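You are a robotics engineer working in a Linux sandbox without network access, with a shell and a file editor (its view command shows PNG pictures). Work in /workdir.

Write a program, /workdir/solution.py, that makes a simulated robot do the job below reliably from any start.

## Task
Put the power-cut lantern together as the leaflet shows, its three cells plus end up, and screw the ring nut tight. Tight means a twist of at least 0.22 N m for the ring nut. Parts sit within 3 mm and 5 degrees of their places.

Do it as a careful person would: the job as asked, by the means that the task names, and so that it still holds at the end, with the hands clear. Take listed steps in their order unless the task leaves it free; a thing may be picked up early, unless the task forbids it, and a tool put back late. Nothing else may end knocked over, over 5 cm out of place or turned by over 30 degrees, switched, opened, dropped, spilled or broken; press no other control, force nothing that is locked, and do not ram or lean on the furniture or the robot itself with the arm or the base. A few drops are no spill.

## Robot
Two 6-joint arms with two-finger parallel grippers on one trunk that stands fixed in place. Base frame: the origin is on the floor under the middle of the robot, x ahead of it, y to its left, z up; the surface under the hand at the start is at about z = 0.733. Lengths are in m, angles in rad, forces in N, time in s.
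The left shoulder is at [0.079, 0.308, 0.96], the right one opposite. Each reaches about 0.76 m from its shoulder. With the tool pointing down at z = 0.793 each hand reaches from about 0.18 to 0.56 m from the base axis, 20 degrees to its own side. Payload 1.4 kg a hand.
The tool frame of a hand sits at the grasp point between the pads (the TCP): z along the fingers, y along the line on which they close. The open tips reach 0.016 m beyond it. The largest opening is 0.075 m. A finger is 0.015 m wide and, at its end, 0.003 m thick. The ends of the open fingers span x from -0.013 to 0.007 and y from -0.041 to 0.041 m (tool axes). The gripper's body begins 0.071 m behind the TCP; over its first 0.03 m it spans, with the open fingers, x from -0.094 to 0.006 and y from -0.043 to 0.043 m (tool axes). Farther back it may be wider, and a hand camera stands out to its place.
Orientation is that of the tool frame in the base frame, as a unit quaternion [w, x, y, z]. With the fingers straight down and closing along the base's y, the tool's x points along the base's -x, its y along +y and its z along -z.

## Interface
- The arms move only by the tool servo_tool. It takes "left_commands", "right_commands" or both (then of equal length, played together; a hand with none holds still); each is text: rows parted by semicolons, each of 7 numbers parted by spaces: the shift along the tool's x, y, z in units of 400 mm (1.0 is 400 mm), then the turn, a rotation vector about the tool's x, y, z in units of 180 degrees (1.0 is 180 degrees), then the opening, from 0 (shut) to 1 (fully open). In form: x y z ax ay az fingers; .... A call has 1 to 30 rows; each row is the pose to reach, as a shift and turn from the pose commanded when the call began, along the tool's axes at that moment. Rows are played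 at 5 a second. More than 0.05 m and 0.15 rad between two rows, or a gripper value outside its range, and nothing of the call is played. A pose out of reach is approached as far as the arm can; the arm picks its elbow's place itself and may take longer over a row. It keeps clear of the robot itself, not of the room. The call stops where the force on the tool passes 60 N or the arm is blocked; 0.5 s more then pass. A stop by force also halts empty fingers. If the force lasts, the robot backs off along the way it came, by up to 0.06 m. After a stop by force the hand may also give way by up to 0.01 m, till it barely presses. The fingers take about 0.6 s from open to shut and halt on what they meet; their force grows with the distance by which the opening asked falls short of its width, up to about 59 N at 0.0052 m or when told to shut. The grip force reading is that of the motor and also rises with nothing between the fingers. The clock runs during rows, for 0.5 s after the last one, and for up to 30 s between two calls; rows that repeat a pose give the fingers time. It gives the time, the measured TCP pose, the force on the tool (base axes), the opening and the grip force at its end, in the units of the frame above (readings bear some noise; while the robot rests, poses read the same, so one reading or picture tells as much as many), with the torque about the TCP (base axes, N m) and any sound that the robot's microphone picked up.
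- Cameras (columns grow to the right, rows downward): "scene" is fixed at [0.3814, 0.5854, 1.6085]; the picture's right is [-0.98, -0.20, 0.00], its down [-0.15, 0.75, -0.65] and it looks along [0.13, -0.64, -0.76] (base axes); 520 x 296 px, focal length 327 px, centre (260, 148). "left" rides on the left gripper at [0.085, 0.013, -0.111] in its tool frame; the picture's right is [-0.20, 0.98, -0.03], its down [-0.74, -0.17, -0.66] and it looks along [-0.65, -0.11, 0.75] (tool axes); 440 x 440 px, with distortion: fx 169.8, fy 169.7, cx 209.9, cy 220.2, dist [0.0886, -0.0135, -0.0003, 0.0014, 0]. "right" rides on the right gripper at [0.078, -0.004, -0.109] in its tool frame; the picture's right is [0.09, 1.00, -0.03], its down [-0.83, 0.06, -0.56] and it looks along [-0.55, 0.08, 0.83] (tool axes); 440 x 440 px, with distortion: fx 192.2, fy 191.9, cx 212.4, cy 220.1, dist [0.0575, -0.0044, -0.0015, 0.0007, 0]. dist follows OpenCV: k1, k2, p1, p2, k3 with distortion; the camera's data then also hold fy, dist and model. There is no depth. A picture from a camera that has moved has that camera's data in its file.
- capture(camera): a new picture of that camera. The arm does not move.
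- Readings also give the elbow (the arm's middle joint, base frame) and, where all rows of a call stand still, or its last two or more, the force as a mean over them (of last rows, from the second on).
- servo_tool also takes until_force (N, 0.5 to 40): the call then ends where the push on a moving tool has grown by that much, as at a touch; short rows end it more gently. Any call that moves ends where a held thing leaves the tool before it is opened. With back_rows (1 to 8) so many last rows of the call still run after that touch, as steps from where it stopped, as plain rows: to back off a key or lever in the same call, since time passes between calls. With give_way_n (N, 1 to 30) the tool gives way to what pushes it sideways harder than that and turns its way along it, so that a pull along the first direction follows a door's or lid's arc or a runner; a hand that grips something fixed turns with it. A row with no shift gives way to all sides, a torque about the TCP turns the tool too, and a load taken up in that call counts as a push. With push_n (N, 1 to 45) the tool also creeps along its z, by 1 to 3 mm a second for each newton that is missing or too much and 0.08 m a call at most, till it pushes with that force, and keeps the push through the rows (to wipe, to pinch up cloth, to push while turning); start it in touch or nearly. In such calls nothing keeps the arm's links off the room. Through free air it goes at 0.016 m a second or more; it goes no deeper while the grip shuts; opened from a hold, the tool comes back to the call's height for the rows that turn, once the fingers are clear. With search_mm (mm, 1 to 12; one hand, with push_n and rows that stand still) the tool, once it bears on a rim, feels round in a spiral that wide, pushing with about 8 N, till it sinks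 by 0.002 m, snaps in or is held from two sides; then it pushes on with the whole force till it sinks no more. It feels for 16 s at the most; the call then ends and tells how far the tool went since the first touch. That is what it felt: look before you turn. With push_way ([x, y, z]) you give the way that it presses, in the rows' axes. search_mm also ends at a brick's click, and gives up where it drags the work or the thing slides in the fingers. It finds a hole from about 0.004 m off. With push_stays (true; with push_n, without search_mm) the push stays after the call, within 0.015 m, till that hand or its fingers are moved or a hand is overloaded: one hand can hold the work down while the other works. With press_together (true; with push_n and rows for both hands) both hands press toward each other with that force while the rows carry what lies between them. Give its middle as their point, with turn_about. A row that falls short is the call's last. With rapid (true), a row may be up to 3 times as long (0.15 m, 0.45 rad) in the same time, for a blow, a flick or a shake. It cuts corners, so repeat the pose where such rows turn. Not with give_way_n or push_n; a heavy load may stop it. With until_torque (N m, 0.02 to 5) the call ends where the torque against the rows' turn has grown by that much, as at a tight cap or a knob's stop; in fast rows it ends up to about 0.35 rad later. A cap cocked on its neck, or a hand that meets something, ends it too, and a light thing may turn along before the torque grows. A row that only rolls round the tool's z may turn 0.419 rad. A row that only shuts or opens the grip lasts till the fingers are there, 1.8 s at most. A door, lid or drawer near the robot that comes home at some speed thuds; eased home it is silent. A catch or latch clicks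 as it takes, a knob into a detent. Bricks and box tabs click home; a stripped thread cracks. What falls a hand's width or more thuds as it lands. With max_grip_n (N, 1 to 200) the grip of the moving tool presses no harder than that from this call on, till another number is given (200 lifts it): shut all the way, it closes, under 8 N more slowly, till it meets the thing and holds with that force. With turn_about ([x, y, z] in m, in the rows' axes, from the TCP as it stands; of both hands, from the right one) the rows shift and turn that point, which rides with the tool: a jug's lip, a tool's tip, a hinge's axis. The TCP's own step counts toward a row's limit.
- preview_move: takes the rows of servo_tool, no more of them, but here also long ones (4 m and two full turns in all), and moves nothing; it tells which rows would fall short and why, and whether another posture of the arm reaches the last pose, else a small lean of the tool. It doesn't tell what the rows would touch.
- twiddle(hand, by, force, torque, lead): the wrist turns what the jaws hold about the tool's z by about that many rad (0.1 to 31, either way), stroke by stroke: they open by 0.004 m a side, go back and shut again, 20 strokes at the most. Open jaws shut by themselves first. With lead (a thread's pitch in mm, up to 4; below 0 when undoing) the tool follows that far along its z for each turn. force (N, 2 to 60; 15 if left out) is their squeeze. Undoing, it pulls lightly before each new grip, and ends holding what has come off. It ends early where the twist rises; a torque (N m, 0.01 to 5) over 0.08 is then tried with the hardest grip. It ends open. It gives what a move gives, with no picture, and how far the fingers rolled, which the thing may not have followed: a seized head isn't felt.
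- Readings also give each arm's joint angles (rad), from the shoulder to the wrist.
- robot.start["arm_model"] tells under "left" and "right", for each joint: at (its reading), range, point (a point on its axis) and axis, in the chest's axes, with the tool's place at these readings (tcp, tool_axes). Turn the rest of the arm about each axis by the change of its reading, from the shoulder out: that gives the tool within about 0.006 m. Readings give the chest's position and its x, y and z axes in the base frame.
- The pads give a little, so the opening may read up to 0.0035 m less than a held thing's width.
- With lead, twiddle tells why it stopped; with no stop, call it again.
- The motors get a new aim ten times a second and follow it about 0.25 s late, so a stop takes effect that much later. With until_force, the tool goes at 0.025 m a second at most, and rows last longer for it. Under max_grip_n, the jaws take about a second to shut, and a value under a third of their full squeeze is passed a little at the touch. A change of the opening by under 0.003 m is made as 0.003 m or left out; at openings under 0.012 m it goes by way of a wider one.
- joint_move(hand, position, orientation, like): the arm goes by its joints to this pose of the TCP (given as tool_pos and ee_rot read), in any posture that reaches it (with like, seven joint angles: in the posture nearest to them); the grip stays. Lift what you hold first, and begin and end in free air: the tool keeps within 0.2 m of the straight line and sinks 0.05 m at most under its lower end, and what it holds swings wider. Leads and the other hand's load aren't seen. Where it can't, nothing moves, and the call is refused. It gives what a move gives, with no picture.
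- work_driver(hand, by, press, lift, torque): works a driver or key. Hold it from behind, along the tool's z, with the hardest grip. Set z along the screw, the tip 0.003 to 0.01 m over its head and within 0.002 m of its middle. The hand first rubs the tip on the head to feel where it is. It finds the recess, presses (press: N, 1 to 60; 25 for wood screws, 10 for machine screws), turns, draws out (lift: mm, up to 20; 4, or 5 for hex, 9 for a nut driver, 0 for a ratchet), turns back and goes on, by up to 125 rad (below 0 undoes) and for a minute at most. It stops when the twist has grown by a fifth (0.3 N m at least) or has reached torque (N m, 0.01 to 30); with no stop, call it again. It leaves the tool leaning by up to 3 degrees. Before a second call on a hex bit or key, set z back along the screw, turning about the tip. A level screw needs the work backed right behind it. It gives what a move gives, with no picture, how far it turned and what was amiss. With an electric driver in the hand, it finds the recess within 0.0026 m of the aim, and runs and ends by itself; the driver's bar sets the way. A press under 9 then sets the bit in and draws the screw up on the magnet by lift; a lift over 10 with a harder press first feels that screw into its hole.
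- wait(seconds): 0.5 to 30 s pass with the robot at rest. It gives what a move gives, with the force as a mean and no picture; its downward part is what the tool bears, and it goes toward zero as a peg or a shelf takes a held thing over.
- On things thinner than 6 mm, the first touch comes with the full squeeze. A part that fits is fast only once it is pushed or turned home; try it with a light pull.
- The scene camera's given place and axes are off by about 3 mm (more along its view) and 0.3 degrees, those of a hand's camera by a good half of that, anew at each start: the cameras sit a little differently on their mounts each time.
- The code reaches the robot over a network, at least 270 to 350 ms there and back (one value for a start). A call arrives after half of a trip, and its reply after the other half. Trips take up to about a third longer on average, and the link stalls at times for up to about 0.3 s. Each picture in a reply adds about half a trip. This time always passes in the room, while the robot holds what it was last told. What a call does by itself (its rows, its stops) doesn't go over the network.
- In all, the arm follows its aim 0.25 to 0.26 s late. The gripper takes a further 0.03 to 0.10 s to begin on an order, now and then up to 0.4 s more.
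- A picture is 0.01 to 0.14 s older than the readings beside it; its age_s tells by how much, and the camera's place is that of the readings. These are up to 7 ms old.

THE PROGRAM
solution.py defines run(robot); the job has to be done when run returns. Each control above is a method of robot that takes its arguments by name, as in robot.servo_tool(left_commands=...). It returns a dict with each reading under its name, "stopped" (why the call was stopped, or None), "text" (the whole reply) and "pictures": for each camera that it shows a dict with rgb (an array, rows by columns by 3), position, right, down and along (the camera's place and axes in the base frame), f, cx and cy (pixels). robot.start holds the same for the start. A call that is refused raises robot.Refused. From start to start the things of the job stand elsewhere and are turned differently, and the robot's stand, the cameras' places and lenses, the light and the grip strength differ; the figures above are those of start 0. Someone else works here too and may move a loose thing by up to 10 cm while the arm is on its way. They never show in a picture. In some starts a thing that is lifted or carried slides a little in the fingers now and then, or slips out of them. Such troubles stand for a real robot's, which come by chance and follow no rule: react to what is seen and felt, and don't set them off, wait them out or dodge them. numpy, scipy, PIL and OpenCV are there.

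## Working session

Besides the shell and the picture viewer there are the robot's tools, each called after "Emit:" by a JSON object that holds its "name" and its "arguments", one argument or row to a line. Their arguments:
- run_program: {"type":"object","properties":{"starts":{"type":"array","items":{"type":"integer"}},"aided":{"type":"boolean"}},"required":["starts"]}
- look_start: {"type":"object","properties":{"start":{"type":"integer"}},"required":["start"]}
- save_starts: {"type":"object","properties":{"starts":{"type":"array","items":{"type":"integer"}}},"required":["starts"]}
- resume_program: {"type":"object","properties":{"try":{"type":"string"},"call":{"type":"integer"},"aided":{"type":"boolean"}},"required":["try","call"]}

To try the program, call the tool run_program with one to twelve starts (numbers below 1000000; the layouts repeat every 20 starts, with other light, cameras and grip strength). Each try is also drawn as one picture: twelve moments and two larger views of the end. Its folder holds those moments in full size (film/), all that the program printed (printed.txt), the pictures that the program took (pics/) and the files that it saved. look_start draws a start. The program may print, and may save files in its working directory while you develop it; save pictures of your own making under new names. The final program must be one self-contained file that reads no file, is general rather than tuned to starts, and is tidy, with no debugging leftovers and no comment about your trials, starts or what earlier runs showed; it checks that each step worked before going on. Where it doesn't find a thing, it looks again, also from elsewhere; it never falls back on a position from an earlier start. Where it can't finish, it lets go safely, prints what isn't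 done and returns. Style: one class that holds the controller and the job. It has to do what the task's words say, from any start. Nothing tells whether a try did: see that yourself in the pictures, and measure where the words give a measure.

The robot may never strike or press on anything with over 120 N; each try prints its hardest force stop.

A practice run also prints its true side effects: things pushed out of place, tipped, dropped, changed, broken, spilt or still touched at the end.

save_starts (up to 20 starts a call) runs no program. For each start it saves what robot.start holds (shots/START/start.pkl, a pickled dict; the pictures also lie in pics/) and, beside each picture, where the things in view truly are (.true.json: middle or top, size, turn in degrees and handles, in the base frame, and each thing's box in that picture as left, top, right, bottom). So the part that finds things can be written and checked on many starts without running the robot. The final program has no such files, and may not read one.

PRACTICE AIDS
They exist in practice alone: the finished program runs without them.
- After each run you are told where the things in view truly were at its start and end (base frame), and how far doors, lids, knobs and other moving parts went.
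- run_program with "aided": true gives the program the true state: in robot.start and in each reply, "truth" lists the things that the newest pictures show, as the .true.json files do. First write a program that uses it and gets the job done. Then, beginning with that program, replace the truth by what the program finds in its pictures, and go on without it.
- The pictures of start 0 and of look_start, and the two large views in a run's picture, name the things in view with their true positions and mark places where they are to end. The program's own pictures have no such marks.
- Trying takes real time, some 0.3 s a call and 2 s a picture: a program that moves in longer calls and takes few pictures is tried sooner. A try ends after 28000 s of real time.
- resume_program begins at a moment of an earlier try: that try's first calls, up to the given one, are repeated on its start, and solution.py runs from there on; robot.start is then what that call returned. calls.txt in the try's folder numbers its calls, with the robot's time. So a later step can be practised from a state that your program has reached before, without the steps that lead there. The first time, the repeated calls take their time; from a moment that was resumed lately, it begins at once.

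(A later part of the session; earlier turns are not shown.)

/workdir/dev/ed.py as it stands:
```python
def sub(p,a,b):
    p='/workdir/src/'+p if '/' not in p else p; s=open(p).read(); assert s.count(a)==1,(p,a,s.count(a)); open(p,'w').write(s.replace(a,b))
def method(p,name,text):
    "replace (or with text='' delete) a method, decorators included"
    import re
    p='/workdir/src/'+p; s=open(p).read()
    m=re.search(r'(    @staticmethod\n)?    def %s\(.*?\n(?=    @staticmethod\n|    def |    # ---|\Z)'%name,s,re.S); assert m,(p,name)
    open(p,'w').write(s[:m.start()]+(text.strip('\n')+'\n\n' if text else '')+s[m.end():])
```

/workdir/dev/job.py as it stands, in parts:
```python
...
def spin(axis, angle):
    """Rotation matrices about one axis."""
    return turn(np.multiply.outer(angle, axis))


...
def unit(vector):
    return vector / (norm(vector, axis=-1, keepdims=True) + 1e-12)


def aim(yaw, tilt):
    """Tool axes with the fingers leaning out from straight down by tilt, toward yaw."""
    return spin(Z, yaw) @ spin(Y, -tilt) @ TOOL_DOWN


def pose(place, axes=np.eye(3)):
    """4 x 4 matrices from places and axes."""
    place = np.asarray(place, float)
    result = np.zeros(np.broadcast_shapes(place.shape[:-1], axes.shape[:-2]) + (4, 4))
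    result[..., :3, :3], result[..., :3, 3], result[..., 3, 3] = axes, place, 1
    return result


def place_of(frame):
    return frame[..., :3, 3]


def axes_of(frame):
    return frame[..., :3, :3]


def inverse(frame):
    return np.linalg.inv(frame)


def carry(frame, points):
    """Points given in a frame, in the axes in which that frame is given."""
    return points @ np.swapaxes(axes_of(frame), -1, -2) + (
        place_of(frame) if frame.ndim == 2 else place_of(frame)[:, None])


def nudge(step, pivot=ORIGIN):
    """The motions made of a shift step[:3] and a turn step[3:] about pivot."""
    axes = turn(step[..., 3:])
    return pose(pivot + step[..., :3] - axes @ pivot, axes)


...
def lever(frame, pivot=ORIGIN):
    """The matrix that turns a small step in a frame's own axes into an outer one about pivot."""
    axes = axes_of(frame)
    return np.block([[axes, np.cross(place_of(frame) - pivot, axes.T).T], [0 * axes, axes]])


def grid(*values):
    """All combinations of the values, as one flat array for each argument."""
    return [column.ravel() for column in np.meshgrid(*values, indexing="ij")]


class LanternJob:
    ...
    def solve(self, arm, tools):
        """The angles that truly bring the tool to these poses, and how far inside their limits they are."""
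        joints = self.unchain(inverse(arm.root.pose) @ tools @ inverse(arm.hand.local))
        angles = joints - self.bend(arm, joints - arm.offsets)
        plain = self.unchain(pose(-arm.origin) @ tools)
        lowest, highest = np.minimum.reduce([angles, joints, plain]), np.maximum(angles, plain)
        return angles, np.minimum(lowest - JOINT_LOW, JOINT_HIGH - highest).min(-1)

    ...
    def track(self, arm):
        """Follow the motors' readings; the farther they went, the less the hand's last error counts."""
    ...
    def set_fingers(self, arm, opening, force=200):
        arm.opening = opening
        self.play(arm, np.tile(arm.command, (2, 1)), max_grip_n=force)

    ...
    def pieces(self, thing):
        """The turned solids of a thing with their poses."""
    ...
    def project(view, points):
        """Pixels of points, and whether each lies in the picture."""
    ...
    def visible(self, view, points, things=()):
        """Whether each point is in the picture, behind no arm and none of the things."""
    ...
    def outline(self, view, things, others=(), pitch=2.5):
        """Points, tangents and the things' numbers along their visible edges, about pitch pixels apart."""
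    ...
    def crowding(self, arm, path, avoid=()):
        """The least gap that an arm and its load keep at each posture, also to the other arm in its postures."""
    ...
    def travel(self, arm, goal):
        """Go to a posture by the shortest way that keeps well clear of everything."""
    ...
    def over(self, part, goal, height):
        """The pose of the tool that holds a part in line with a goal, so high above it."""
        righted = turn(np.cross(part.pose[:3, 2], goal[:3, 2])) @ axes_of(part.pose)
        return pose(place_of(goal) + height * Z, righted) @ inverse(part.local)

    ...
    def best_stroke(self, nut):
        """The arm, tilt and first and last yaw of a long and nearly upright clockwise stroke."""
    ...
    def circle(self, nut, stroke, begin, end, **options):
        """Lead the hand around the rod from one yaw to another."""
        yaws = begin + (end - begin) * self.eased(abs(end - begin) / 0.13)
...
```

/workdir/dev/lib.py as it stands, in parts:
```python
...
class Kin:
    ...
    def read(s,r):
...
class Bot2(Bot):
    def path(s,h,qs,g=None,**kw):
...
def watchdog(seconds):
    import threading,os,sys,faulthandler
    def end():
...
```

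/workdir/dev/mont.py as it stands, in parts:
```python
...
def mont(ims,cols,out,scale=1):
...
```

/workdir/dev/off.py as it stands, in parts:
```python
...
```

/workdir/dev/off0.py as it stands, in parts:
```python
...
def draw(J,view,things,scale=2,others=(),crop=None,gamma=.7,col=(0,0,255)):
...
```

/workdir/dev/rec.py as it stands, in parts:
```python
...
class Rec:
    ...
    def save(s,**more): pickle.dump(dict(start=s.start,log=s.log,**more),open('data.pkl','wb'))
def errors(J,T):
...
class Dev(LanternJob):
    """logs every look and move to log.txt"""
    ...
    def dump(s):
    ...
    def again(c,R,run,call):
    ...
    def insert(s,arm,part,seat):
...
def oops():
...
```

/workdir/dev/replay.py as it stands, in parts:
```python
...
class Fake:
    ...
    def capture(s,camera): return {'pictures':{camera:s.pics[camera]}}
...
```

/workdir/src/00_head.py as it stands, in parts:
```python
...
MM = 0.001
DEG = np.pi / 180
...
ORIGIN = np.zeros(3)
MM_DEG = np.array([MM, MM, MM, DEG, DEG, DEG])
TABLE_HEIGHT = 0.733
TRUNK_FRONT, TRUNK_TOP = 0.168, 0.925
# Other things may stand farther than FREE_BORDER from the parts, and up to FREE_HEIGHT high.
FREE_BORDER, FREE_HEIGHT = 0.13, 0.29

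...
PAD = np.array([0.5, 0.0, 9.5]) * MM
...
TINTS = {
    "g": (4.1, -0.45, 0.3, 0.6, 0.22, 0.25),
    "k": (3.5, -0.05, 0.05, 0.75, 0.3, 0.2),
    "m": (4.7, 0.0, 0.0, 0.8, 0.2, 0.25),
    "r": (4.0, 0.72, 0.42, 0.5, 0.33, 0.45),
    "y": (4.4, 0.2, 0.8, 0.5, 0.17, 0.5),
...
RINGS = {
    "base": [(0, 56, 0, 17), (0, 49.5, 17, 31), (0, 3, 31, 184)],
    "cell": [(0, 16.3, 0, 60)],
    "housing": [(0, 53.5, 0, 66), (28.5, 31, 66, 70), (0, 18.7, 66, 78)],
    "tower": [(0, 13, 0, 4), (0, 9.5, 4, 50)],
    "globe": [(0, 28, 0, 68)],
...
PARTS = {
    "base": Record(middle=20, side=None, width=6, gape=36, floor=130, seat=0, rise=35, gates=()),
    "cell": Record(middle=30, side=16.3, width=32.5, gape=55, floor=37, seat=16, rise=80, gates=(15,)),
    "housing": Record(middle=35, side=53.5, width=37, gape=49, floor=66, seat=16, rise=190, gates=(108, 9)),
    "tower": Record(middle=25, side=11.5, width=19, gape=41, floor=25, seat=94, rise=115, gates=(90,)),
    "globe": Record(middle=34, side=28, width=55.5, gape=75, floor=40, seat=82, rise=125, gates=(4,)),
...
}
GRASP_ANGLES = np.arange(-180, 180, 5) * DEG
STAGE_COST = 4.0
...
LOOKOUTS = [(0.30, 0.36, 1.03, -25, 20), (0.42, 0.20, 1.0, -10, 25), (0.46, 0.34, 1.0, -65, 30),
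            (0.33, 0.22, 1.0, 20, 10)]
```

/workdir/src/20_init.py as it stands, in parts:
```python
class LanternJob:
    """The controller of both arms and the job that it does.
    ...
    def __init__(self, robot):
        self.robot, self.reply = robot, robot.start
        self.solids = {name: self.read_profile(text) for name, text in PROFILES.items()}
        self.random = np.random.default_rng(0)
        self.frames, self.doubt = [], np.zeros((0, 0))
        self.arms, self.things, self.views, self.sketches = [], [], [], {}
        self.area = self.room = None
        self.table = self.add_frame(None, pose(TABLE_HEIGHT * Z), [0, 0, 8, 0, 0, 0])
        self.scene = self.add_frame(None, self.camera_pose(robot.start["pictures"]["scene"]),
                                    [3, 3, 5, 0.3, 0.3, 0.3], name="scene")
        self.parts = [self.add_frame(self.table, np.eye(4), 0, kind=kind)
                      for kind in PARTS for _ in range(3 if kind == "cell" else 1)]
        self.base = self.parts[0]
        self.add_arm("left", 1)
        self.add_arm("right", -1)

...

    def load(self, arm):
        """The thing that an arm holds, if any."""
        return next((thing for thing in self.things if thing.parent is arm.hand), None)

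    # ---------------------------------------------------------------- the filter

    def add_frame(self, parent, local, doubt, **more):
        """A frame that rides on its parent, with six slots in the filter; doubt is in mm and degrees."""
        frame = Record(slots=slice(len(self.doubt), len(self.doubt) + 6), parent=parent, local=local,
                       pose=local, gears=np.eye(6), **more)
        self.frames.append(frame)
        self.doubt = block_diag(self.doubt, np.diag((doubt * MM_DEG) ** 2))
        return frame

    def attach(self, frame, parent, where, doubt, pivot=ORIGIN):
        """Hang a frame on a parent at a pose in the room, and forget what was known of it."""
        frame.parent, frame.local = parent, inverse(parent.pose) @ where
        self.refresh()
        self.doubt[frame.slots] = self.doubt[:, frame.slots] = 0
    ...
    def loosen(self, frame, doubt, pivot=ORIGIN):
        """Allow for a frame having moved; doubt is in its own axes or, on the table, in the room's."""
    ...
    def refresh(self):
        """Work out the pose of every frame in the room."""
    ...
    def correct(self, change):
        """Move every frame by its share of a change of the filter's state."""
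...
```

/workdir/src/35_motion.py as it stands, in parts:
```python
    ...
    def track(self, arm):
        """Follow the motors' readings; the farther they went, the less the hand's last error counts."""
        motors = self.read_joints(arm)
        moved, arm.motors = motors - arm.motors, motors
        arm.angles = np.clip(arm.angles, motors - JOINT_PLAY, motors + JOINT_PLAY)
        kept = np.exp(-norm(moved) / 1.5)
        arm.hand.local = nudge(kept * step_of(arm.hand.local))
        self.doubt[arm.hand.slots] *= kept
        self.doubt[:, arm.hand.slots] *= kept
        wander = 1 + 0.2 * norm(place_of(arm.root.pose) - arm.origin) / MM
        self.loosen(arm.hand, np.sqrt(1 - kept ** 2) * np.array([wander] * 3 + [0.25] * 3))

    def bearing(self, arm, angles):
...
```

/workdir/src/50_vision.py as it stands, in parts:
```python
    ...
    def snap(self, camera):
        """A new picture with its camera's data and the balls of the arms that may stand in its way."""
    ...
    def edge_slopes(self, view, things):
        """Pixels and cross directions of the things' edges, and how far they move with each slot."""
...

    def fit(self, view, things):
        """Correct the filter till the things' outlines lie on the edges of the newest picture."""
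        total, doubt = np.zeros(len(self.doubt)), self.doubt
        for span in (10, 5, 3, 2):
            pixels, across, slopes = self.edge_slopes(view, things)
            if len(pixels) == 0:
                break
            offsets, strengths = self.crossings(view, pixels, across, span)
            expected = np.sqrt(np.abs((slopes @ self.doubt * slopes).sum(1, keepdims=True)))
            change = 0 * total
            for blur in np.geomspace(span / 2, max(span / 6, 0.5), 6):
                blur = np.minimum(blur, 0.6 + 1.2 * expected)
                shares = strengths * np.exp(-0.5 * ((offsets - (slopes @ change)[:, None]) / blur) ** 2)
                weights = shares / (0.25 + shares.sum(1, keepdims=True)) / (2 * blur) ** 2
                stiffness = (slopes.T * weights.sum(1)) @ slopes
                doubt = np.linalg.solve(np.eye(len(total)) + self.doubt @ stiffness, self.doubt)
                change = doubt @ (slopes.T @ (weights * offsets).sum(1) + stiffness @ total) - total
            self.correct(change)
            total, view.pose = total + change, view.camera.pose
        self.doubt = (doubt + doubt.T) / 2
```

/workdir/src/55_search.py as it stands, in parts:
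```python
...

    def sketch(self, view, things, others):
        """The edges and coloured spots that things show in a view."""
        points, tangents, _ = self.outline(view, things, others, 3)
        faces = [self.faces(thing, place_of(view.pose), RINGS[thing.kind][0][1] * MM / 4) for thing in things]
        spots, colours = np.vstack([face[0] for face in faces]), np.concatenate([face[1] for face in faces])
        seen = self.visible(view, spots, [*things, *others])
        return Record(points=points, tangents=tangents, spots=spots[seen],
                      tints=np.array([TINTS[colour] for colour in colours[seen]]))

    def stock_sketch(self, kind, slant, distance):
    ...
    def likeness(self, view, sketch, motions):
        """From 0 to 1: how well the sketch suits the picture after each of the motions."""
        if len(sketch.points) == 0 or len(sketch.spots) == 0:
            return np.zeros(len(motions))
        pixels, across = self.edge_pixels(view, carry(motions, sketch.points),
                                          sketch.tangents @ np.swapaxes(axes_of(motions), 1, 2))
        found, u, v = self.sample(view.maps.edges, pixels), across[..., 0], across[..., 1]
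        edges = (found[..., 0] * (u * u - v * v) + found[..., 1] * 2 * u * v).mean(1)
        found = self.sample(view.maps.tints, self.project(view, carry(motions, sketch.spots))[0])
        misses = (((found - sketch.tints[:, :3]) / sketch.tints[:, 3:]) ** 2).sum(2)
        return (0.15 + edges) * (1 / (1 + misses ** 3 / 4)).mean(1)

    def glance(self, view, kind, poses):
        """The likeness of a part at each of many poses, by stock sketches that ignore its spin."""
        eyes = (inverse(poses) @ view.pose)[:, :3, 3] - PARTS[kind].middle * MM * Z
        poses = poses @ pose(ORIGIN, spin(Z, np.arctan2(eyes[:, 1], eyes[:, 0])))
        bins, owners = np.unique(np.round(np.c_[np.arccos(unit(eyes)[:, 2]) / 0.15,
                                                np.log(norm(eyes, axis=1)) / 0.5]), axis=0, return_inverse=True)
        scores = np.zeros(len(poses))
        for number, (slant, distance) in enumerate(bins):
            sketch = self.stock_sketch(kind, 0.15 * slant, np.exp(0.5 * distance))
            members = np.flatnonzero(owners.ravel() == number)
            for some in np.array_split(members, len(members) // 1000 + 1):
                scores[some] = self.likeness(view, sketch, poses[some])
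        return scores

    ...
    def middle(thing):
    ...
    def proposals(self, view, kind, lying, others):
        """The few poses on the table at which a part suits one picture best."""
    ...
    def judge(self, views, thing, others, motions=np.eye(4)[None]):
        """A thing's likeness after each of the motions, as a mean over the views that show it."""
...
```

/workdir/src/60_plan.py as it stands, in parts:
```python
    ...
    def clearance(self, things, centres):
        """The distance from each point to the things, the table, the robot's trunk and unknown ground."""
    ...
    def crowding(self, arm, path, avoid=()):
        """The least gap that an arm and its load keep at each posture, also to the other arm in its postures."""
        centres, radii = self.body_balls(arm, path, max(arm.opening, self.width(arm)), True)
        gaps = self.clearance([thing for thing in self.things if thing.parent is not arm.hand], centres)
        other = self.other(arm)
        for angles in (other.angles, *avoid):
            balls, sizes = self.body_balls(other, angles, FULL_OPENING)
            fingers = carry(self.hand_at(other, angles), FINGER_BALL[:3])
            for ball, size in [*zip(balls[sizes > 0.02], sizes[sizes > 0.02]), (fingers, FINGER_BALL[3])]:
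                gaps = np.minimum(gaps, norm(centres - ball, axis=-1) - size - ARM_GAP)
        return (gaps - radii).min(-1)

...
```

Emit:
{"name": "resume_program", "arguments": {
  "try": "021_start12",
  "call": 305,
  "aided": true
}}

```text
start 12: the program ran to its end; ended at 800 s after 34 calls; force stops 0; side effects: ln hood is still touched; picture: runs/022_start12/film.png
truly, at the start (base frame, m): lantern base middle [0.425, -0.02, 0.816], turned -92.0 degrees; dry cell middle [0.446, 0.221, 0.755], turned 2.0 degrees; dry cell middle [0.486, 0.178, 0.755], turned 162.0 degrees; dry cell middle [0.558, 0.364, 0.755], turned -132.0 degrees; battery housing middle [0.605, 0.124, 0.763], turned -25.0 degrees; light tower middle [0.187, -0.14, 0.749], turned -116.0 degrees; lantern globe middle [0.308, 0.116, 0.758], turned -96.0 degrees; lantern hood middle [0.342, -0.196, 0.738], turned -96.0 degrees; ring nut middle [0.496, -0.23, 0.738], turned -44.0 degrees
truly, at the end (base frame, m): lantern base middle [0.423, -0.017, 0.816], turned -118.0 degrees; battery housing middle [0.422, -0.017, 0.779], turned -58.0 degrees; light tower middle [0.422, -0.016, 0.843], turned 20.0 degrees; lantern globe middle [0.422, -0.017, 0.84], turned -172.0 degrees; lantern hood middle [0.422, -0.017, 0.882], turned -94.0 degrees; ring nut middle [0.423, -0.017, 0.915], turned -146.0 degrees; leaflet middle [0.753, -0.101, 0.857], turned -122.0 degrees
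25, -0.02, 0.816], -92.0, 0), ([0.425, -0.02, 0.915], -50.0, 0)]
75 75.4 [3.9, 1.2, 11.4] [0.11, -0.02, 0.11] [  9.  45.  46. -10. -19.  21.] 0.0267 
71 70.9 [4.8, 2.1, 12.3] [0.12, 0.01, 0.12] [  8.  39.  54. -14. -15.  19.] 0.0267 
67 67.1 [3.8, 2.1, 12.1] [0.04, 0.1, 0.11] [  8.  44.  48. -12. -13.  23.] 0.0267 [([0.425, -0.02, 0.816], -92.0, 0), ([0.425, -0.02, 0.915], -77.0, 0)]
63 63.1 [4.8, 1.3, 13.0] [0.11, 0.15, 0.14] [  8.  41.  50. -14. -12.  25.] 0.0267 
59 59.1 [5.5, 1.5, 13.9] [0.08, 0.18, 0.19] [  8.  41.  46. -15. -12.  27.] 0.0267 
55 55.3 [-3.0, -2.8, 15.5] [0.07, 0.01, 0.2] [  8.  90.  60. -24. -13.  34.] 0.0267 [([0.425, -0.02, 0.816], -92.0, 0), ([0.425, -0.02, 0.915], -88.0, 0)]
51 51.1 [4.3, 0.4, 12.5] [0.05, 0.01, 0.21] [  9.  45.  47. -17. -13.  35.] 0.0267 
47 46.9 [-4.4, -4.4, 12.0] [0.01, 0.06, 0.24] [  7.  86.  29. -31. -11.  32.] 0.0262 
43 43.4 [4.1, 1.4, 12.1] [0.0, 0.08, 0.26] [  8.  42.  47. -25. -14.  40.] 0.0262 [([0.425, -0.02, 0.816], -92.0, 0), ([0.425, -0.02, 0.915], -96.0, 0)]
39 39.0 [-4.9, -5.0, 13.4] [0.05, 0.03, 0.27] [  7.  85.  30. -38.  -8.  39.] 0.0262 
35 35.1 [0.8, -1.3, 10.7] [0.08, 0.04, 0.3] [  7.  42.  46. -32.  -7.  42.] 0.0262 
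31 31.6 [-3.6, -4.0, 10.8] [0.04, -0.18, 0.29] [  8.  82.  34.  30. -10.  52.] 0.0262 [([0.425, -0.019, 0.816], -92.0, 0), ([0.425, -0.019, 0.915], -106.0, 0)]
27 27.1 [4.8, 2.0, 10.4] [-0.09, -0.02, 0.37] [ 8. 42. 47. 49. -8. 53.] 0.0262 
23 23.3 [-2.9, -4.9, 10.4] [0.11, -0.1, 0.4] [ 8. 83. 32. 33. -9. 58.] 0.0262 
19 18.8 [-0.2, -1.1, 7.0] [0.04, -0.1, 0.37] [ 8. 38. 15. 44. -6. 53.] 0.0262 [([0.425, -0.02, 0.816], -94.0, 0), ([0.425, -0.02, 0.915], -118.0, 0)]
15 15.5 [-3.5, -4.6, 11.9] [0.02, -0.09, 0.45] [ 7. 81. 33. 26. -7. 63.] 0.0262 
11 10.7 [-1.7, -3.5, 10.6] [0.14, -0.06, 0.42] [ 6. 84. 30. 28. -7. 55.] 0.0262 
7 7.4 [-3.7, -5.3, 10.8] [0.14, -0.16, 0.4] [  6.  86.  26.  32. -11.  62.] 0.0262 [([0.424, -0.019, 0.816], -101.0, 0), ([0.424, -0.019, 0.915], -128.0, 0)]
3 3.2 [-2.5, -3.7, 10.9] [0.05, -0.01, 0.43] [  5.  92.  15.  38. -11.  64.] 0.0262 
-1 -1.1 [-2.8, -3.3, 10.9] [0.14, -0.09, 0.49] [  5.  81.  32.  19. -16.  60.] 0.0262 
-5 -4.9 [-3.9, -4.8, 11.9] [0.04, -0.02, 0.46] [  3.  84.  29.  26. -18.  60.] 0.0262 [([0.422, -0.017, 0.816], -111.0, 0), ([0.422, -0.017, 0.915], -138.0, 0)]
-9 -9.0 [-4.4, -5.0, 10.6] [0.13, -0.15, 0.44] [  2.  81.  34.  21. -21.  57.] 0.0262 
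-13 -12.9 [-2.9, -3.4, 10.9] [0.06, 0.01, 0.46] [-11.  89.  19.  33. -22.  59.] 0.0265
```

```bash
cd /workdir && cat > solution.py <<'E'
import sys; sys.path.insert(0,'/workdir/dev')
from rec import *
def run(robot):
    watchdog(1500); R=Rec(robot); J=Dev.again(R,'021_start12',305)
    try:
        p=J.parts[-1]
        S=J.best_stroke(p); a=S.arm; print(a.name,S.tilt/DEG,S.first/DEG,S.last/DEG)
        J.set_fingers(a,0,200)
        y=S.first
        for k in range(12):
            d=(30 if k<2 else 8)*DEG
            J.circle(p,S,y,y-d,lift=-15. if k==0 else -30.); y-=d
            r=J.reply; h=a.hand.pose
            R.capture(camera='right'); T=[(t['yaw'],t['tilt']) for t in R.truth if t['name'].split()[-1] in('nut','base')]
            print('%.0f'%(y/DEG),r['right_wrist_force'],r['right_moment'],((a.command-a.motors)*1000//1)[5],T)
        J.set_fingers(a,.044)
        print([t for t in R.truth if t['name'].split()[-1] in('nut',)])
    except Exception: oops()
    J.dump(); R.save()
E
```

```text
(no output)
```

Emit:
{"name": "resume_program", "arguments": {
  "try": "021_start12",
  "call": 305,
  "aided": true
}}

```text
start 12: the program ran to its end; ended at 781 s after 26 calls; force stops 0; side effects: ln hood is still touched; ln nut is still touched; picture: runs/023_start12/film.png
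truly, at the start (base frame, m): lantern base middle [0.425, -0.02, 0.816], turned -92.0 degrees; dry cell middle [0.446, 0.221, 0.755], turned 2.0 degrees; dry cell middle [0.486, 0.178, 0.755], turned 162.0 degrees; dry cell middle [0.558, 0.364, 0.755], turned -132.0 degrees; battery housing middle [0.605, 0.124, 0.763], turned -25.0 degrees; light tower middle [0.187, -0.14, 0.749], turned -116.0 degrees; lantern globe middle [0.308, 0.116, 0.758], turned -96.0 degrees; lantern hood middle [0.342, -0.196, 0.738], turned -96.0 degrees; ring nut middle [0.496, -0.23, 0.738], turned -44.0 degrees
truly, at the end (base frame, m): lantern base middle [0.423, -0.018, 0.816], turned -98.0 degrees; battery housing middle [0.423, -0.018, 0.779], turned -38.0 degrees; light tower middle [0.423, -0.017, 0.843], turned 40.0 degrees; lantern globe middle [0.423, -0.018, 0.84], turned -152.0 degrees; lantern hood middle [0.423, -0.018, 0.882], turned -74.0 degrees; ring nut middle [0.423, -0.018, 0.915], turned -155.0 degrees; leaflet middle [0.753, -0.101, 0.857], turned -122.0 degrees
right 14.999999999999998 115.0 -40.0
85 [3.9, 1.0, 14.8] [0.15, -0.06, 0.07] 17.0 [(-92.0, 0), (-60.0, 0)]
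55 [3.2, 1.1, 27.5] [0.15, 0.01, 0.2] 29.0 [(-92.0, 0), (-84.0, 0)]
47 [3.6, 1.4, 27.1] [0.2, -0.05, 0.24] 35.0 [(-92.0, 0), (-91.0, 0)]
39 [0.0, -2.1, 22.4] [0.2, 0.02, 0.29] 40.0 [(-92.0, 0), (-98.0, 0)]
31 [-1.3, -0.6, 22.0] [0.24, -0.04, 0.3] 41.0 [(-92.0, 0), (-105.0, 0)]
23 [-2.5, -3.7, 27.5] [0.36, -0.12, 0.3] 44.0 [(-92.0, 0), (-112.0, 0)]
15 [-0.4, -1.5, 29.8] [0.3, -0.04, 0.42] 53.0 [(-92.0, 0), (-119.0, 0)]
7 [-1.1, -2.7, 26.4] [0.56, -0.06, 0.48] 61.0 [(-93.0, 0), (-126.0, 0)]
-1 [-1.8, -3.2, 26.7] [0.42, 0.04, 0.5] 67.0 [(-93.0, 0), (-133.0, 0)]
-9 [-1.8, -3.8, 26.6] [0.71, -0.2, 0.57] 66.0 [(-94.0, 0), (-140.0, 0)]
-17 [-2.8, -4.4, 26.9] [0.8, -0.25, 0.49] 62.0 [(-96.0, 0), (-148.0, 0)]
-25 [-1.3, -2.6, 28.1] [0.56, 0.04, 0.57] 70.0 [(-98.0, 0), (-155.0, 0)]
[{'name': 'ring nut', 'centre': [0.423, -0.018, 0.915], 'size': [0.028, 0.028, 0.038], 'yaw': -155.0, 'tilt': 0, 'foot_top_z': [0.896, 0.934]}]
```

```bash
cd /workdir; for r in 016 017 018; do echo == $r; cat runs/${r}_start12/solution.py | tail -n +4; cut -c1-150 runs/${r}_start12/log.txt | tail -22; done
```

```text
== 016
    watchdog(900); R=Rec(robot); J=Dev.again(R,'015_start12',215)
    try:
        p=J.parts[-1]; a=[a for a in J.arms if J.load(a)][0]; w=J.other(a); seat=pose(.171*Z); J.seatnow=(p,seat)
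        J.bring(a,p,J.base.pose@seat,True); J.watch(a,carry(J.base.pose,.184*Z)); J.look(w.camera); print(a.angles/DEG)
        def go(h,pace=.003): J.slide(a,J.over(p,J.base.pose@seat,h*MM),pace)
        def see(): J.loosen(p,[1,.3,1,.5,2,.5],carry(inverse(p.local),PAD)); J.look(a.camera); J.look(w.camera)
        go(25); see(); go(18); see(); J.dump(); go(4); see()
    except Exception: oops()
    J.dump(); R.save(); print(open('log.txt').read())
#217 t509 r travel bring miss 0.8 0.1 1.5 lift 0.46 w 27.3 F [0.0, -0.2, 1.4]  rel 0.4 0.3 42.6 tilt -0.7 -0.0 
#218 t509 look right fix 0.9 -0.1 0.9  rel 1.2 0.4 43.7 tilt -1.1 -0.0  true -0 -0 44
#219 t516 l travel watch miss 0.8 -2.4 0.1 lift 0.00 w 45.6 F [-1.5, 4.7, -1.5]  rel 1.2 0.4 43.9 tilt -1.2 -0.0 
#220 t516 look left fix -1.2 -1.6 2.0  rel 1.2 -0.0 43.6 tilt -1.2 -0.0  true -0 -0 44
#222 t521 r slide go miss -0.3 -0.1 2.0 lift 0.41 w 27.3 F [0.1, 0.5, 0.5]  rel -0.3 -0.1 27.0 tilt -0.3 -0.1 
== 017
    watchdog(900); R=Rec(robot); J=Dev.again(R,'015_start12',215)
    try:
        p=J.parts[-1]; a=[a for a in J.arms if J.load(a)][0]; w=J.other(a); seat=pose(.171*Z); J.seatnow=(p,seat)
        J.bring(a,p,J.base.pose@seat,True); J.watch(a,carry(J.base.pose,.184*Z),[]); J.look(w.camera); print(a.angles/DEG)
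        def go(h,pace=.003): J.slide(a,J.over(p,J.base.pose@seat,h*MM),pace)
        def see(): J.loosen(p,[1,.3,1,.5,2,.5],carry(inverse(p.local),PAD)); J.look(a.camera); J.look(w.camera)
        go(25); see(); go(18); see(); J.dump(); go(4); see()
    except Exception: oops()
    J.dump(); R.save(); print(open('log.txt').read())
#217 t509 r travel bring miss 0.9 0.1 1.2 lift 0.46 w 27.3 F [0.4, 0.3, 2.5]  rel 0.4 0.3 42.3 tilt -0.2 -0.1 
#218 t509 look right fix 0.8 -0.0 1.0  rel 1.2 0.2 43.3 tilt -0.4 -0.2  true -0 -0 44
#219 t514 l travel watch miss 0.8 -0.4 -0.7 lift 0.00 w 45.6 F [-2.8, 2.2, -3.2]  rel 1.2 0.3 43.7 tilt -0.6 -0.3 
#220 t514 look left fix 1.1 0.9 0.5  rel 1.2 0.2 43.7 tilt -0.6 -0.3  true -0 -0 44
#221 t518 r slide go miss -1.1 0.3 -0.6 lift 0.44 w 27.3 F [0.5, 0.1, 2.3]  rel -1.1 0.3 24.4 tilt -0.1 0.1 
#222 t518 look right fix 0.1 -0.1 0.9  rel -1.1 0.2 25.1 tilt 0.7 -1.0  true -2 -0 26
#223 t518 look left fix -0.2 0.4 0.1  rel -1.1 0.2 25.1 tilt 0.7 -1.0  true -2 -0 26
#224 t522 r slide go miss -0.8 0.0 -0.5 lift 0.44 w 27.3 F [-3.3, -1.5, 1.6]  rel -0.9 0.0 17.5 tilt 0.6 -0.1 
#225 t522 look right fix -0.2 -0.8 -1.3  rel -1.2 -0.8 16.0 tilt 1.0 -0.8  true -2 -0 17
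#226 t522 look left fix -0.2 0.2 0.1  rel -1.2 -0.6 16.0 tilt 1.1 -1.0  true -2 -0 17
#227 t526 r slide go miss 1.5 0.7 5.2 lift 0.44 w 27.3 F [-4.7, -3.7, 4.3]  rel 1.6 0.8 9.2 tilt -0.4 -0.3 
#228 t526 look right fix 0.0 -0.6 1.5  rel 1.5 0.3 10.7 tilt -0.6 -0.2  true -0 1 12
#229 t526 look left fix -0.1 0.1 0.1  rel 1.5 0.2 10.6 tilt -0.6 -0.3  true -0 1 12
== 018
    watchdog(900); R=Rec(robot); J=Dev.again(R,'017_start12',229)
    try:
        p=J.parts[-1]; a=[a for a in J.arms if J.load(a)][0]; w=J.other(a); seat=pose(.171*Z); J.seatnow=(p,seat)
        def see(): J.loosen(p,[1,.3,1,.5,2,.5],carry(inverse(p.local),PAD)); J.look(a.camera); J.say([(t['centre'],t['yaw'],t['tilt']) for t in R.truth if t['name'].split()[-1] in('nut','base')])
        J.park(w)
        for k in range(4):
            T=J.over(p,J.base.pose@seat,7*MM); tools=nudge(np.outer(-40*DEG*J.eased(8),[0,0,0,0,0,1]),place_of(J.base.pose))@T
            q,sl=J.solve(a,tools); J.say(sl.min())
            if sl.min()<-.05: break
            J.follow(a,q,lift=1.0*-1); see()
        J.dump(); J.release(a,p,J.base); J.look(a.camera); J.say([(t['centre'],t['yaw'],t['tilt']) for t in R.truth if 'nut' in t['name']])
    except Exception: oops()
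    J.dump(); R.save(); print(open('log.txt').read())
#230 t531 l travel park miss -1.9 -0.6 2.9 lift 0.00 w 45.6 Fz 2 Mz 0.06  rel 1.6 0.2 10.7 tilt -0.8 -0.3 
#230 t531 0.04725064802498635
#231 t535 r run <module> miss -0.6 -0.7 -1.9 lift -1.00 w 27.3 Fz -4 Mz 0.07  rel -0.5 0.1 4.3 tilt 0.6 0.2 
#232 t535 look right fix 0.3 -1.7 -1.0  rel -0.4 -1.5 3.3 tilt 0.6 0.1  true -0 -0 5
#232 t535 [([0.426, -0.02, 0.816], -92.0, 0), ([0.426, -0.02, 0.919], -132.0, 0)]
#232 t535 0.03804243018828779
#233 t540 r run <module> miss -1.0 -1.0 -4.0 lift -1.00 w 27.3 Fz 2 Mz 0.08  rel -0.4 -0.1 3.2 tilt 0.9 -0.3 
#234 t540 look right fix 0.4 -0.4 0.2  rel -0.0 -0.4 3.4 tilt 1.0 -0.2  true -0 -0 5
#234 t540 [([0.426, -0.02, 0.816], -92.0, 0), ([0.426, -0.02, 0.919], -171.0, 0)]
#234 t540 -0.6001191448086898
#236 t546 r slide release miss -0.3 0.3 2.1 lift 0.00 w 38.0 Fz -4 Mz 0.06  rel -0.0 -0.4 3.4 tilt 1.0 -0.2 
#237 t546 look right fix 1.5 1.2 0.4  rel -0.2 0.8 1.7 tilt 0.8 0.2  true -0 -0 5
#238 t546 look right fix 0.3 0.2 0.1  rel -0.1 1.1 1.5 tilt 0.8 0.2  true -0 -0 5
#238 t546 [([0.426, -0.02, 0.919], -171.0, 0)]
```

```bash
cd /workdir && cp -r src old/src_ctx3 && cat > /tmp/e1.py <<'E'
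import sys; sys.path.insert(0,'/workdir/dev')
from ed import *
# ---- filter
method('20_init.py','attach','''
    def attach(self, thing, parent, where, doubt):
        """Hang a thing on a parent at a pose in the room, in place of all that was known of it."""
        self.forget(thing)
        self.things.append(thing)
        thing.parent, thing.local, thing.misses = parent, inverse(parent.pose) @ where, 0
        self.refresh()
        self.doubt = self.loosened(thing, doubt)

    def forget(self, thing):
        self.things = [other for other in self.things if other is not thing]
        self.doubt[thing.slots] = self.doubt[:, thing.slots] = 0
        thing.parent = self.table
''')
method('20_init.py','loosen','''
    def loosened(self, thing, doubt):
        """The filter's covariance if a thing may have moved by doubt (mm and degrees, in its parent's axes)."""
        pivot = PAD if self.holder(thing) else carry(thing.local, PARTS[thing.kind].middle * MM * Z)
        spread = np.c_[np.linalg.inv(lever(thing.local, pivot)) * doubt * MM_DEG, np.eye(6)[5] * doubt[5] * DEG]
        result = self.doubt.copy()
        result[thing.slots, thing.slots] += spread @ spread.T
        return result
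''')
method('20_init.py','spread','')
method('20_init.py','load','''
    def load(self, arm):
        """The thing that an arm holds, if any."""
        return next((thing for thing in self.things if thing.parent is arm.hand), None)

    def holder(self, thing):
        """The arm that holds a thing, if any."""
        return next((arm for arm in self.arms if thing.parent is arm.hand), None)

    def riders(self, frame):
        """The things that move when this frame does."""
        return [thing for thing in self.things
                if frame is thing or frame is thing.parent or frame is thing.parent.parent]

    def others(self, frame):
        """The things that stay behind when this frame moves."""
        return [thing for thing in self.things if not any(thing is rider for rider in self.riders(frame))]
''')
method('60_plan.py','others','')
sub('20_init.py','''        self.area = self.room = None
''','''        self.area, self.room = None, ConvexHull(np.r_[ROBOT_SIDES, ROBOT_SIDES * 0.7 + [0.4, 0]])
''')
sub('00_head.py','''TRUNK_FRONT, TRUNK_TOP = 0.168, 0.925
''','''TRUNK_FRONT, TRUNK_TOP = 0.168, 0.925
ROBOT_SIDES = np.array([[0, 0.5], [0, -0.5]])
''')
sub('35_motion.py','''        self.loosen(arm.hand, np.sqrt(1 - kept ** 2) * np.array([wander] * 3 + [0.25] * 3))
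''','''        self.doubt[arm.hand.slots, arm.hand.slots] += (1 - kept ** 2) * np.diag(np.repeat([wander, 0.25], 3) * MM_DEG) ** 2
''')
sub('60_plan.py','self.clearance([thing for thing in self.things if thing.parent is not arm.hand], centres)','self.clearance(self.others(arm.hand), centres)')
# ---- finding
method('55_search.py','catch','''
    def catch(self, view, frame, doubt):
        """Shift the things on a frame, within a covariance, if that makes them suit the picture clearly better."""
        sketch = self.sketch(view, self.riders(frame), self.others(frame))
        if len(sketch.points) < 20:
            return
        slopes = self.slopes(frame, ORIGIN) - self.slopes(view.camera, ORIGIN)
        variances, ways = np.linalg.eigh(slopes @ doubt @ slopes.T)
        changes = doubt @ slopes.T @ (ways / np.sqrt(np.abs(variances) + 1e-14))
        ways = (slopes @ changes).T
        pixels = self.project(view, carry(nudge(np.vstack([0 * ways[0], 0.01 * ways])), sketch.points))[0]
        mixes, sizes, _ = np.linalg.svd((pixels[1:] - pixels[0]).reshape(6, -1) * 100, full_matrices=False)
        sizes /= np.sqrt(len(sketch.points))
        if sizes[0] < 2:
            return
        shares = np.transpose(grid(*(np.linspace(-3.3, 3.3, int(3 * size) | 1) * (size > 0.7) for size in sizes[:3])))
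        shares = np.vstack([ORIGIN, shares[norm(shares, axis=1) < 3.6]]) @ mixes.T[:3]
        scores = self.likeness(view, sketch, nudge(shares @ ways)) - 0.002 * (shares ** 2).sum(1)
        if scores.max() > scores[0] + 0.03:
            self.doubt = doubt
            self.correct(changes @ shares[scores.argmax()])
            view.pose = view.camera.pose
''')
method('55_search.py','sketch','''
    def sketch(self, view, things, others):
        """A sample of the edges and coloured spots that things show in a view."""
        points, tangents, _ = self.outline(view, things, others, 3)
        spots = np.vstack([np.zeros((0, 9))] + [self.faces(thing, place_of(view.pose)) for thing in things])
        spots = spots[self.visible(view, spots[:, :3], [*things, *others])]
        spots, step = spots[::len(spots) // 80 + 1], len(points) // 160 + 1
        return Record(points=points[::step], tangents=tangents[::step], spots=spots[:, :3], tints=spots[:, 3:])
''')
method('55_search.py','faces','''
    def faces(self, thing, eye):
        """Points on the faces of a thing that are turned to the eye, each followed by its tint."""
        found, patch = [], (RINGS[thing.kind][0][1] * MM / 4) ** 2
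        for solid, frame in self.pieces(thing):
            for start, end, normal, colour in zip(solid.points, solid.points[1:], solid.normals, solid.colours):
                order = np.arange(round(np.pi * (start[0] + end[0]) * norm(end - start) / patch))
                radius, height = (start + np.outer((order + 0.5) / max(len(order), 1), end - start) + 0.2 * MM * normal).T
                out = np.c_[np.cos(2.4 * order), np.sin(2.4 * order), 0 * order]
                points = carry(frame, out * radius[:, None] + Z * height[:, None])
                normals = (out * normal[0] + Z * normal[1]) @ axes_of(frame).T
                points = points[(unit(eye - points) * normals).sum(1) > 0.25]
                found.append(np.c_[points, np.tile(TINTS[colour], (len(points), 1))])
        return np.vstack(found)
''')
sub('55_search.py','''            return np.zeros(len(motions))
''','''            return np.zeros(len(motions))
        if len(motions) > 500:
            return np.concatenate([self.likeness(view, sketch, half) for half in np.array_split(motions, 2)])
''')
sub('55_search.py','''            members = np.flatnonzero(owners.ravel() == number)
            for some in np.array_split(members, len(members) // 1000 + 1):
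                scores[some] = self.likeness(view, sketch, poses[some])
''','''            scores[owners.ravel() == number] = self.likeness(view, sketch, poses[owners.ravel() == number])
''')
method('55_search.py','resting','''
    def resting(self, kind, places, yaws, lying):
        """Poses of a part with its middle over places: upright, or lying with its top toward yaws."""
        part = PARTS[kind]
        height = self.table.pose[2, 3] + (part.side if lying else part.middle) * MM
        axes = spin(Z, yaws) @ spin(Y, np.pi / 2 * lying)
        return pose(places * [1, 1, 0] + height * Z, axes) @ pose(-part.middle * MM * Z)
''')
E
python3 /tmp/e1.py && dev/build.sh; cat dev/t4.py dev/t5.py dev/t7.py; cat runs/011_start8/solution.py runs/011_start8/printed.txt; ls runs/011_start8
```

```text
from replay import *
from truth import *
X_=pickle.load(open('cal2.pkl','rb'))[1]; R={}
def add(J,v,th,tag):
    L=np.log(v.image+6); z0=min(t.pose[2,3] for t in th)
    for t in th:
        p,c=J.faces(t,place_of(v.pose),.005); ok=J.visible(v,p,th)
        a=np.arange(24)*15*DEG; ring=np.c_[t.pose[0,3]+.07*np.cos(a),t.pose[1,3]+.07*np.sin(a),z0+0*a]; ring=ring[J.visible(v,ring,th)]
        if len(ring)<8: continue
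        bg=np.median(J.sample(L,J.project(v,ring)[0][None])[0],0); R.setdefault((tag,'table','t'),[]).append(np.r_[bg,bg])
        for k in set(c):
            m=ok&(c==k)
            if m.sum()>=6: R.setdefault((tag,t.kind,k),[]).append(np.r_[np.median(J.sample(L,J.project(v,p[m])[0][None])[0],0),bg])
for s,x in zip((2,4,13,16),X_):
    d=pickle.load(open(f'/workdir/runs/010_start{s}/data.pkl','rb')); J=LanternJob(Fake(d['start']))
    for e,(p,m,t) in list(zip(d['pics'][1:],x))[::2]:
        v=J.snap(feed(J,e)); v.pose=p
        if m>.45: add(J,v,things_of(e['truth']),'hand')
for s in range(40):
    J=LanternJob(Fake(start(s))); add(J,J.snap(J.scene),things_of(truth(s)),'scene')
for k,a in sorted(R.items()):
    a=np.array(a); d=a[:,:3]-a[:,3:]; f=lambda x:'[%5.2f %5.2f %5.2f]'%tuple(np.percentile(x,[3,50,97]))
    print(' '.join(k).ljust(16),'%3d'%len(a),'L',f(a[:,:3].mean(1)),'r-g',f(a[:,0]-a[:,1]),'g-b',f(a[:,1]-a[:,2]),'| dL',f(d.mean(1)),'r-g',f(d[:,0]-d[:,1]),'g-b',f(d[:,1]-d[:,2]))
from replay import *
from truth import *
for s in range(int(sys.argv[1]),40,2):
    J=LanternJob(Fake(start(s))); v=J.snap(J.scene); T=things_of(truth(s)); line='%2d'%s; t0=time.time()
    for p in sorted(J.parts,key=lambda p:-RINGS[p.kind][0][1]+10*(p.kind=='base')):
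        if p.kind in('globe','tower','nut'): continue
        r=J.search([v],p,False); e=min([norm((J.middle(t)-J.middle(r))[:2]) for t in T if t.kind==p.kind]) if r.likeness else 9
        line+=' %s %.2f %3d%s'%(p.kind[:3],r.likeness,e*1000,'*' if e>.025 else ' ')
        if r.likeness>.3: J.attach(p,J.table,r.pose,[8,8,0,0,0,10]); J.things.append(p); J.fit(v,J.things)
    print(line,'dz %.1f t %.1f'%((J.table.pose[2,3]-min(t.pose[2,3] for t in T))*1000,time.time()-t0))
from off import *
np.set_printoptions(precision=2,suppress=True,linewidth=200)
for s in (1,2,3,12,9):
    d=pickle.load(open(f'../runs/011_start{s}/data.pkl','rb'))
    J=LanternJob(Record(start=d['start'])); C={a.name:J.chain(a.command)[0] for a in J.arms}; A=[];B=[]
    for n,k,r in d['log']:
        if n!='servo_tool': continue
        a=J.arms['right_commands' in k]; row=np.array(k[a.name+'_commands'].split(';')[-1].split(),float)
        C[a.name]=C[a.name]@nudge(np.r_[row[:3]*.4,row[3:6]*np.pi]); J.reply=r; m=J.read_joints(a)
        A.append(J.unchain(C[a.name])-m); B.append(-J.jacobian(m).T@np.r_[r[a.name+'_wrist_force'],r[a.name+'_moment']])
    A=np.array(A);B=np.array(B); P=np.array([np.polyfit(A[:,j],B[:,j],1) for j in range(6)])
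    print(s,len(A),P[:,0],P[:,1],(B-A*P[:,0]-P[:,1]).std(0),'lag',np.abs(A+JOINT_SAG).mean(0)*1e3)
import sys; sys.path.insert(0,'/workdir/dev')
from rec import *
def run(robot):
    watchdog(1200); R=Rec(robot); J=LanternJob(R); fine=[]
    try:
        J.survey(); print(errors(J,R.start['truth']))
        if int(abs(R.start['left_tool_pos'][0])*1e4)%3==0:
            a=J.arms[0]; J.swing(J.arms[1],J.lookout(J.arms[1],0)); J.swing(a,J.solve(a,pose([.44,.05,.975],aim(-.5,.6)))[0]); J.look(a.camera); T0=a.hand.pose
            for i in range(14):
                goal=pose(J.random.normal(size=3)*[.002,.002,.004])@T0; o=[]
                for k in range(3):
                    J.slide(a,goal,pace=.004); o.append((place_of(a.hand.pose)-place_of(goal))/MM); fine.append((J.solve(a,goal)[0],a.angles,a.motors,a.command,a.way))
                b=a.hand.pose; J.look(a.camera); print(*np.round(o,1),'seen',np.round((place_of(a.hand.pose)-place_of(b))/MM,1))
    except Exception: traceback.print_exc(file=sys.stdout)
    R.save(fine=fine)
hou -4 7 2 | bas -4 7 2 | hoo -4 7 2 | cel -4 7 2 | cel -4 7 2 | cel -4 7 2 | nut -180 -273 2 | tow -5 6 2 | glo -4 8 2 missing []
calls.txt
data.pkl
film
film.png
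pics
printed.txt
solution.py
```

```bash
cd /workdir && cat > src/58_look.py <<'E'
    # ---------------------------------------------------------------- looking

    def look(self, camera, *restless):
        """Take a picture and learn from it; the restless things may have slid or been shoved meanwhile."""
        view = self.snap(camera)
        self.views.append(view)
        self.catch(view, self.table, self.doubt)
        for thing in restless:
            creep, jump = (HELD_CREEP, HELD_JUMP) if self.holder(thing) else (LOOSE_CREEP, LOOSE_JUMP)
            self.doubt = self.loosened(thing, creep)
            self.catch(view, thing, self.loosened(thing, jump))
        self.fit(view)
        for thing in self.things:
            sketch = self.sketch(view, self.riders(thing), self.others(thing))
            if thing.parent is not self.base and len(sketch.points) > 20 and len(sketch.spots) > 20:
                thing.likeness = self.likeness(view, sketch, np.eye(4)[None])[0]
                thing.misses = (thing.misses + 1) * (thing.likeness < LEAST_LIKENESS)
        return view

    def check(self, camera, *things):
        """Look at things that have to be about where they were."""
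        self.look(camera, *things)
        for thing in things:
            if thing.misses:
                raise RuntimeError(f"the {thing.kind} isn't where it was")

    def missing(self):
        return [part for part in self.parts if part not in self.things]

    def discover(self, kinds, least, fallen):
        """Search the recent views for missing parts of these kinds, upright or else fallen over."""
        for kind in kinds:
            for part in (part for part in self.missing() if part.kind == kind):
                stances = {False, kind == "nut" or fallen and PARTS[kind].side > 0}
                found = max((self.search(self.views, kind, lying) for lying in stances), key=lambda trial: trial.likeness)
                if found.likeness < least:
                    break
                self.attach(part, self.table, found.pose, [5, 5, 0, 0, 0, 8] if found.pose[2, 2] > 0.5 else [5, 5, 1, 2, 2, 10])

    def lookout(self, arm, number):
        x, y, z, yaw, tilt = LOOKOUTS[number]
        return self.solve(arm, pose([x, arm.side * y, z], aim(arm.side * yaw * DEG, tilt * DEG)))[0]

    def look_about(self, number):
        """Take a picture with each empty hand from one of its lookouts."""
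        for arm in self.arms:
            if not self.load(arm) and self.crowding(arm, self.lookout(arm, number)[None]) > 0:
                self.travel(arm, self.lookout(arm, number))
                self.look(arm.camera)

    def first_survey(self):
        """Find the parts, and learn the errors of the arms and cameras on the way."""
        for arm in self.arms:
            self.travel(arm, self.lookout(arm, 0))
        view = self.look(self.scene)
        self.discover(SEARCH_ORDER[:4], 0.35, False)
        self.fit(view)
        for number in range(len(LOOKOUTS)):
            self.look_about(number)
            if number >= 2:
                self.discover(SEARCH_ORDER, 0.25, False)

    def survey(self):
        """Look anew for whatever is missing or wasn't seen in its place."""
        self.views = self.views[-1:]
        for number in range(len(LOOKOUTS)):
            self.look_about(number)
            if number == 0:
                self.look(self.scene)
            for thing in self.things:
                if thing.misses and len(self.riders(thing)) == 1 and not self.holder(thing):
                    self.forget(thing)
            if number >= 1:
                self.discover(SEARCH_ORDER, 0.25 if number > 1 else 0.4, True)
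            if not self.missing():
                return
        raise RuntimeError(f"the {self.missing()[0].kind} is nowhere to be seen")

E
cat > /tmp/e2.py <<'E'
import sys; sys.path.insert(0,'/workdir/dev')
from ed import *
method('20_init.py','riders','''
    def riders(self, frame):
        """The things that move when this frame does."""
        return [thing for thing in self.things if frame in (thing, thing.parent, thing.parent.parent)]
''')
sub('20_init.py','if not any(thing is rider for rider in self.riders(frame))]','if thing not in self.riders(frame)]')
sub('50_vision.py','def fit(self, view, things):','def fit(self, view):')
sub('50_vision.py','self.edge_slopes(view, things)','self.edge_slopes(view, self.things)')
method('55_search.py','search','''
    def search(self, views, kind, lying):
        """The best pose on the table for a missing part in these views, with its likeness."""
        others = self.things
        poses = np.array([where for view in views for where in self.proposals(view, kind, lying, others)])
        if len(poses) == 0:
            return Record(likeness=0)
        middles = place_of(poses @ pose(PARTS[kind].middle * MM * Z))
        shown = np.array([self.visible(view, middles, others) for view in views])
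        scores = (shown * [self.glance(view, kind, poses) for view in views]).sum(0) / (shown.sum(0) + 0.5)
        trials = []
        for _ in range(2):
            trials.append(self.polish(views, kind, poses[scores.argmax()], others))
            scores[norm(middles - middles[scores.argmax()], axis=1) < 0.02] = -1
        return max(trials, key=lambda trial: trial.likeness)
''')
sub('00_head.py','''GRASP_ANGLES =''','''SEARCH_ORDER = ("housing", "base", "hood", "cell", "nut", "tower", "globe")
LEAST_LIKENESS = 0.15
# How far, in mm and degrees, a thing creeps between two looks, and how far it may jump now and then.
HELD_CREEP, HELD_JUMP = [0.5, 0.3, 0.5, 0.4, 0.7, 0.4], [4, 0.3, 4, 0.5, 8, 0.5]
LOOSE_CREEP, LOOSE_JUMP = [1, 1, 0, 0, 0, 1], [5, 5, 0, 0, 0, 8]
GRASP_ANGLES =''')
s=open('/workdir/src/00_head.py').read().replace('side=None','side=0'); open('/workdir/src/00_head.py','w').write(s)
E
python3 /tmp/e2.py && dev/build.sh && cat > dev/t12.py <<'E'
# offline first survey on recorded runs
from replay import *
from rec import errors
def survey(run,verbose=False):
    d=pickle.load(open(f'/workdir/runs/{run}/data.pkl','rb')); J=LanternJob(Fake(d['start'])); n=0; t0=time.time()
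    if verbose:
        P=J.polish
        def polish(v,k,w,o):
            r=P(v,k,w,o); print('   ',k,J.middle(r),'%.2f'%r.likeness,r.pose[2,2]<.5,np.array([J.judge([x],r,o)[0] for x in v])); return r
        J.polish=polish
    for nm,k,r in d['log']:
        if nm!='capture':
            J.reply=r; [J.track(a) for a in J.arms]; J.refresh(); continue
        c=k['camera']; J.robot.pics[c]=r['pictures'][c]; v=J.look(J.scene if c=='scene' else J.arms[c=='right'].camera); n+=1
        if n==1: J.discover(SEARCH_ORDER[:4],.35,False); J.fit(v)
        if n in(7,9): J.discover(SEARCH_ORDER,.25,False)
        if n==9: break
    print(run,errors(J,d['start']['truth']),'%.0fs'%(time.time()-t0)); return J
if __name__=='__main__':
    for r in sys.argv[1:]: J=survey(r,len(sys.argv)==2)
    if len(sys.argv)==2: mont([draw(J,v,J.things,1) for v in J.views],3,'/tmp/a.png')
E
cd dev && timeout 500 python3 t12.py 011_start8
```

```text
    housing [0.4618 0.2987 0.768 ] 0.65 False [0.6358]
    housing [0.4562 0.2885 0.768 ] 0.31 False [0.2964]
    base [ 0.4832 -0.0267  0.753 ] 0.41 False [0.4094]
    base [ 0.4903 -0.0322  0.753 ] 0.17 False [0.1634]
    hood [ 0.6857 -0.0842  0.745 ] 0.49 False [0.4863]
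    hood [ 0.6789 -0.0832  0.745 ] 0.31 False [0.3109]
    cell [0.6342 0.1135 0.763 ] 0.59 False [0.588]
    cell [0.5148 0.1915 0.763 ] 0.52 False [0.504]
    cell [0.5144 0.1925 0.763 ] 0.52 False [0.5267]
    cell [0.4343 0.2103 0.763 ] 0.38 False [0.3839]
    cell [0.4348 0.2092 0.763 ] 0.39 False [0.3867]
    cell [ 0.1711 -0.3342  0.763 ] 0.09 False [0.089]
    nut [ 0.2635 -0.3753  0.7365] 0.24 False [0.     0.     0.     0.     0.     0.2411 0.    ]
    nut [ 0.2682 -0.353   0.7365] 0.18 False [0.     0.     0.1084 0.     0.     0.2057 0.    ]
    nut [ 0.4504 -0.1767  0.7426] 0.46 True [0.     0.3065 0.338  0.4998 0.4658 0.412  0.3413]
    nut [ 0.2751 -0.4547  0.7426] 0.51 True [0.     0.     0.     0.     0.     0.5015 0.    ]
    tower [ 0.5087 -0.161   0.7535] 0.51 False [0.     0.3973 0.5093 0.4268 0.5571 0.1359 0.5753]
    tower [0.4553 0.2295 0.7535] 0.22 False [0.2158 0.2859 0.0667 0.167  0.     0.2039 0.03  ]
    globe [0.6991 0.0546 0.7625] 0.50 False [0.505  0.4441 0.3444 0.4764 0.4142 0.484  0.3935]
    globe [0.3522 0.3369 0.7625] 0.19 False [0.2947 0.1342 0.1511 0.     0.     0.166  0.2492]
011_start8 hou -5 7 2 | bas -4 7 2 | hoo -4 7 2 | cel -4 7 2 | cel -4 7 2 | cel -5 7 2 | nut -179 -273 3 | tow -4 6 2 | glo -5 8 2 missing [] 15s
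```

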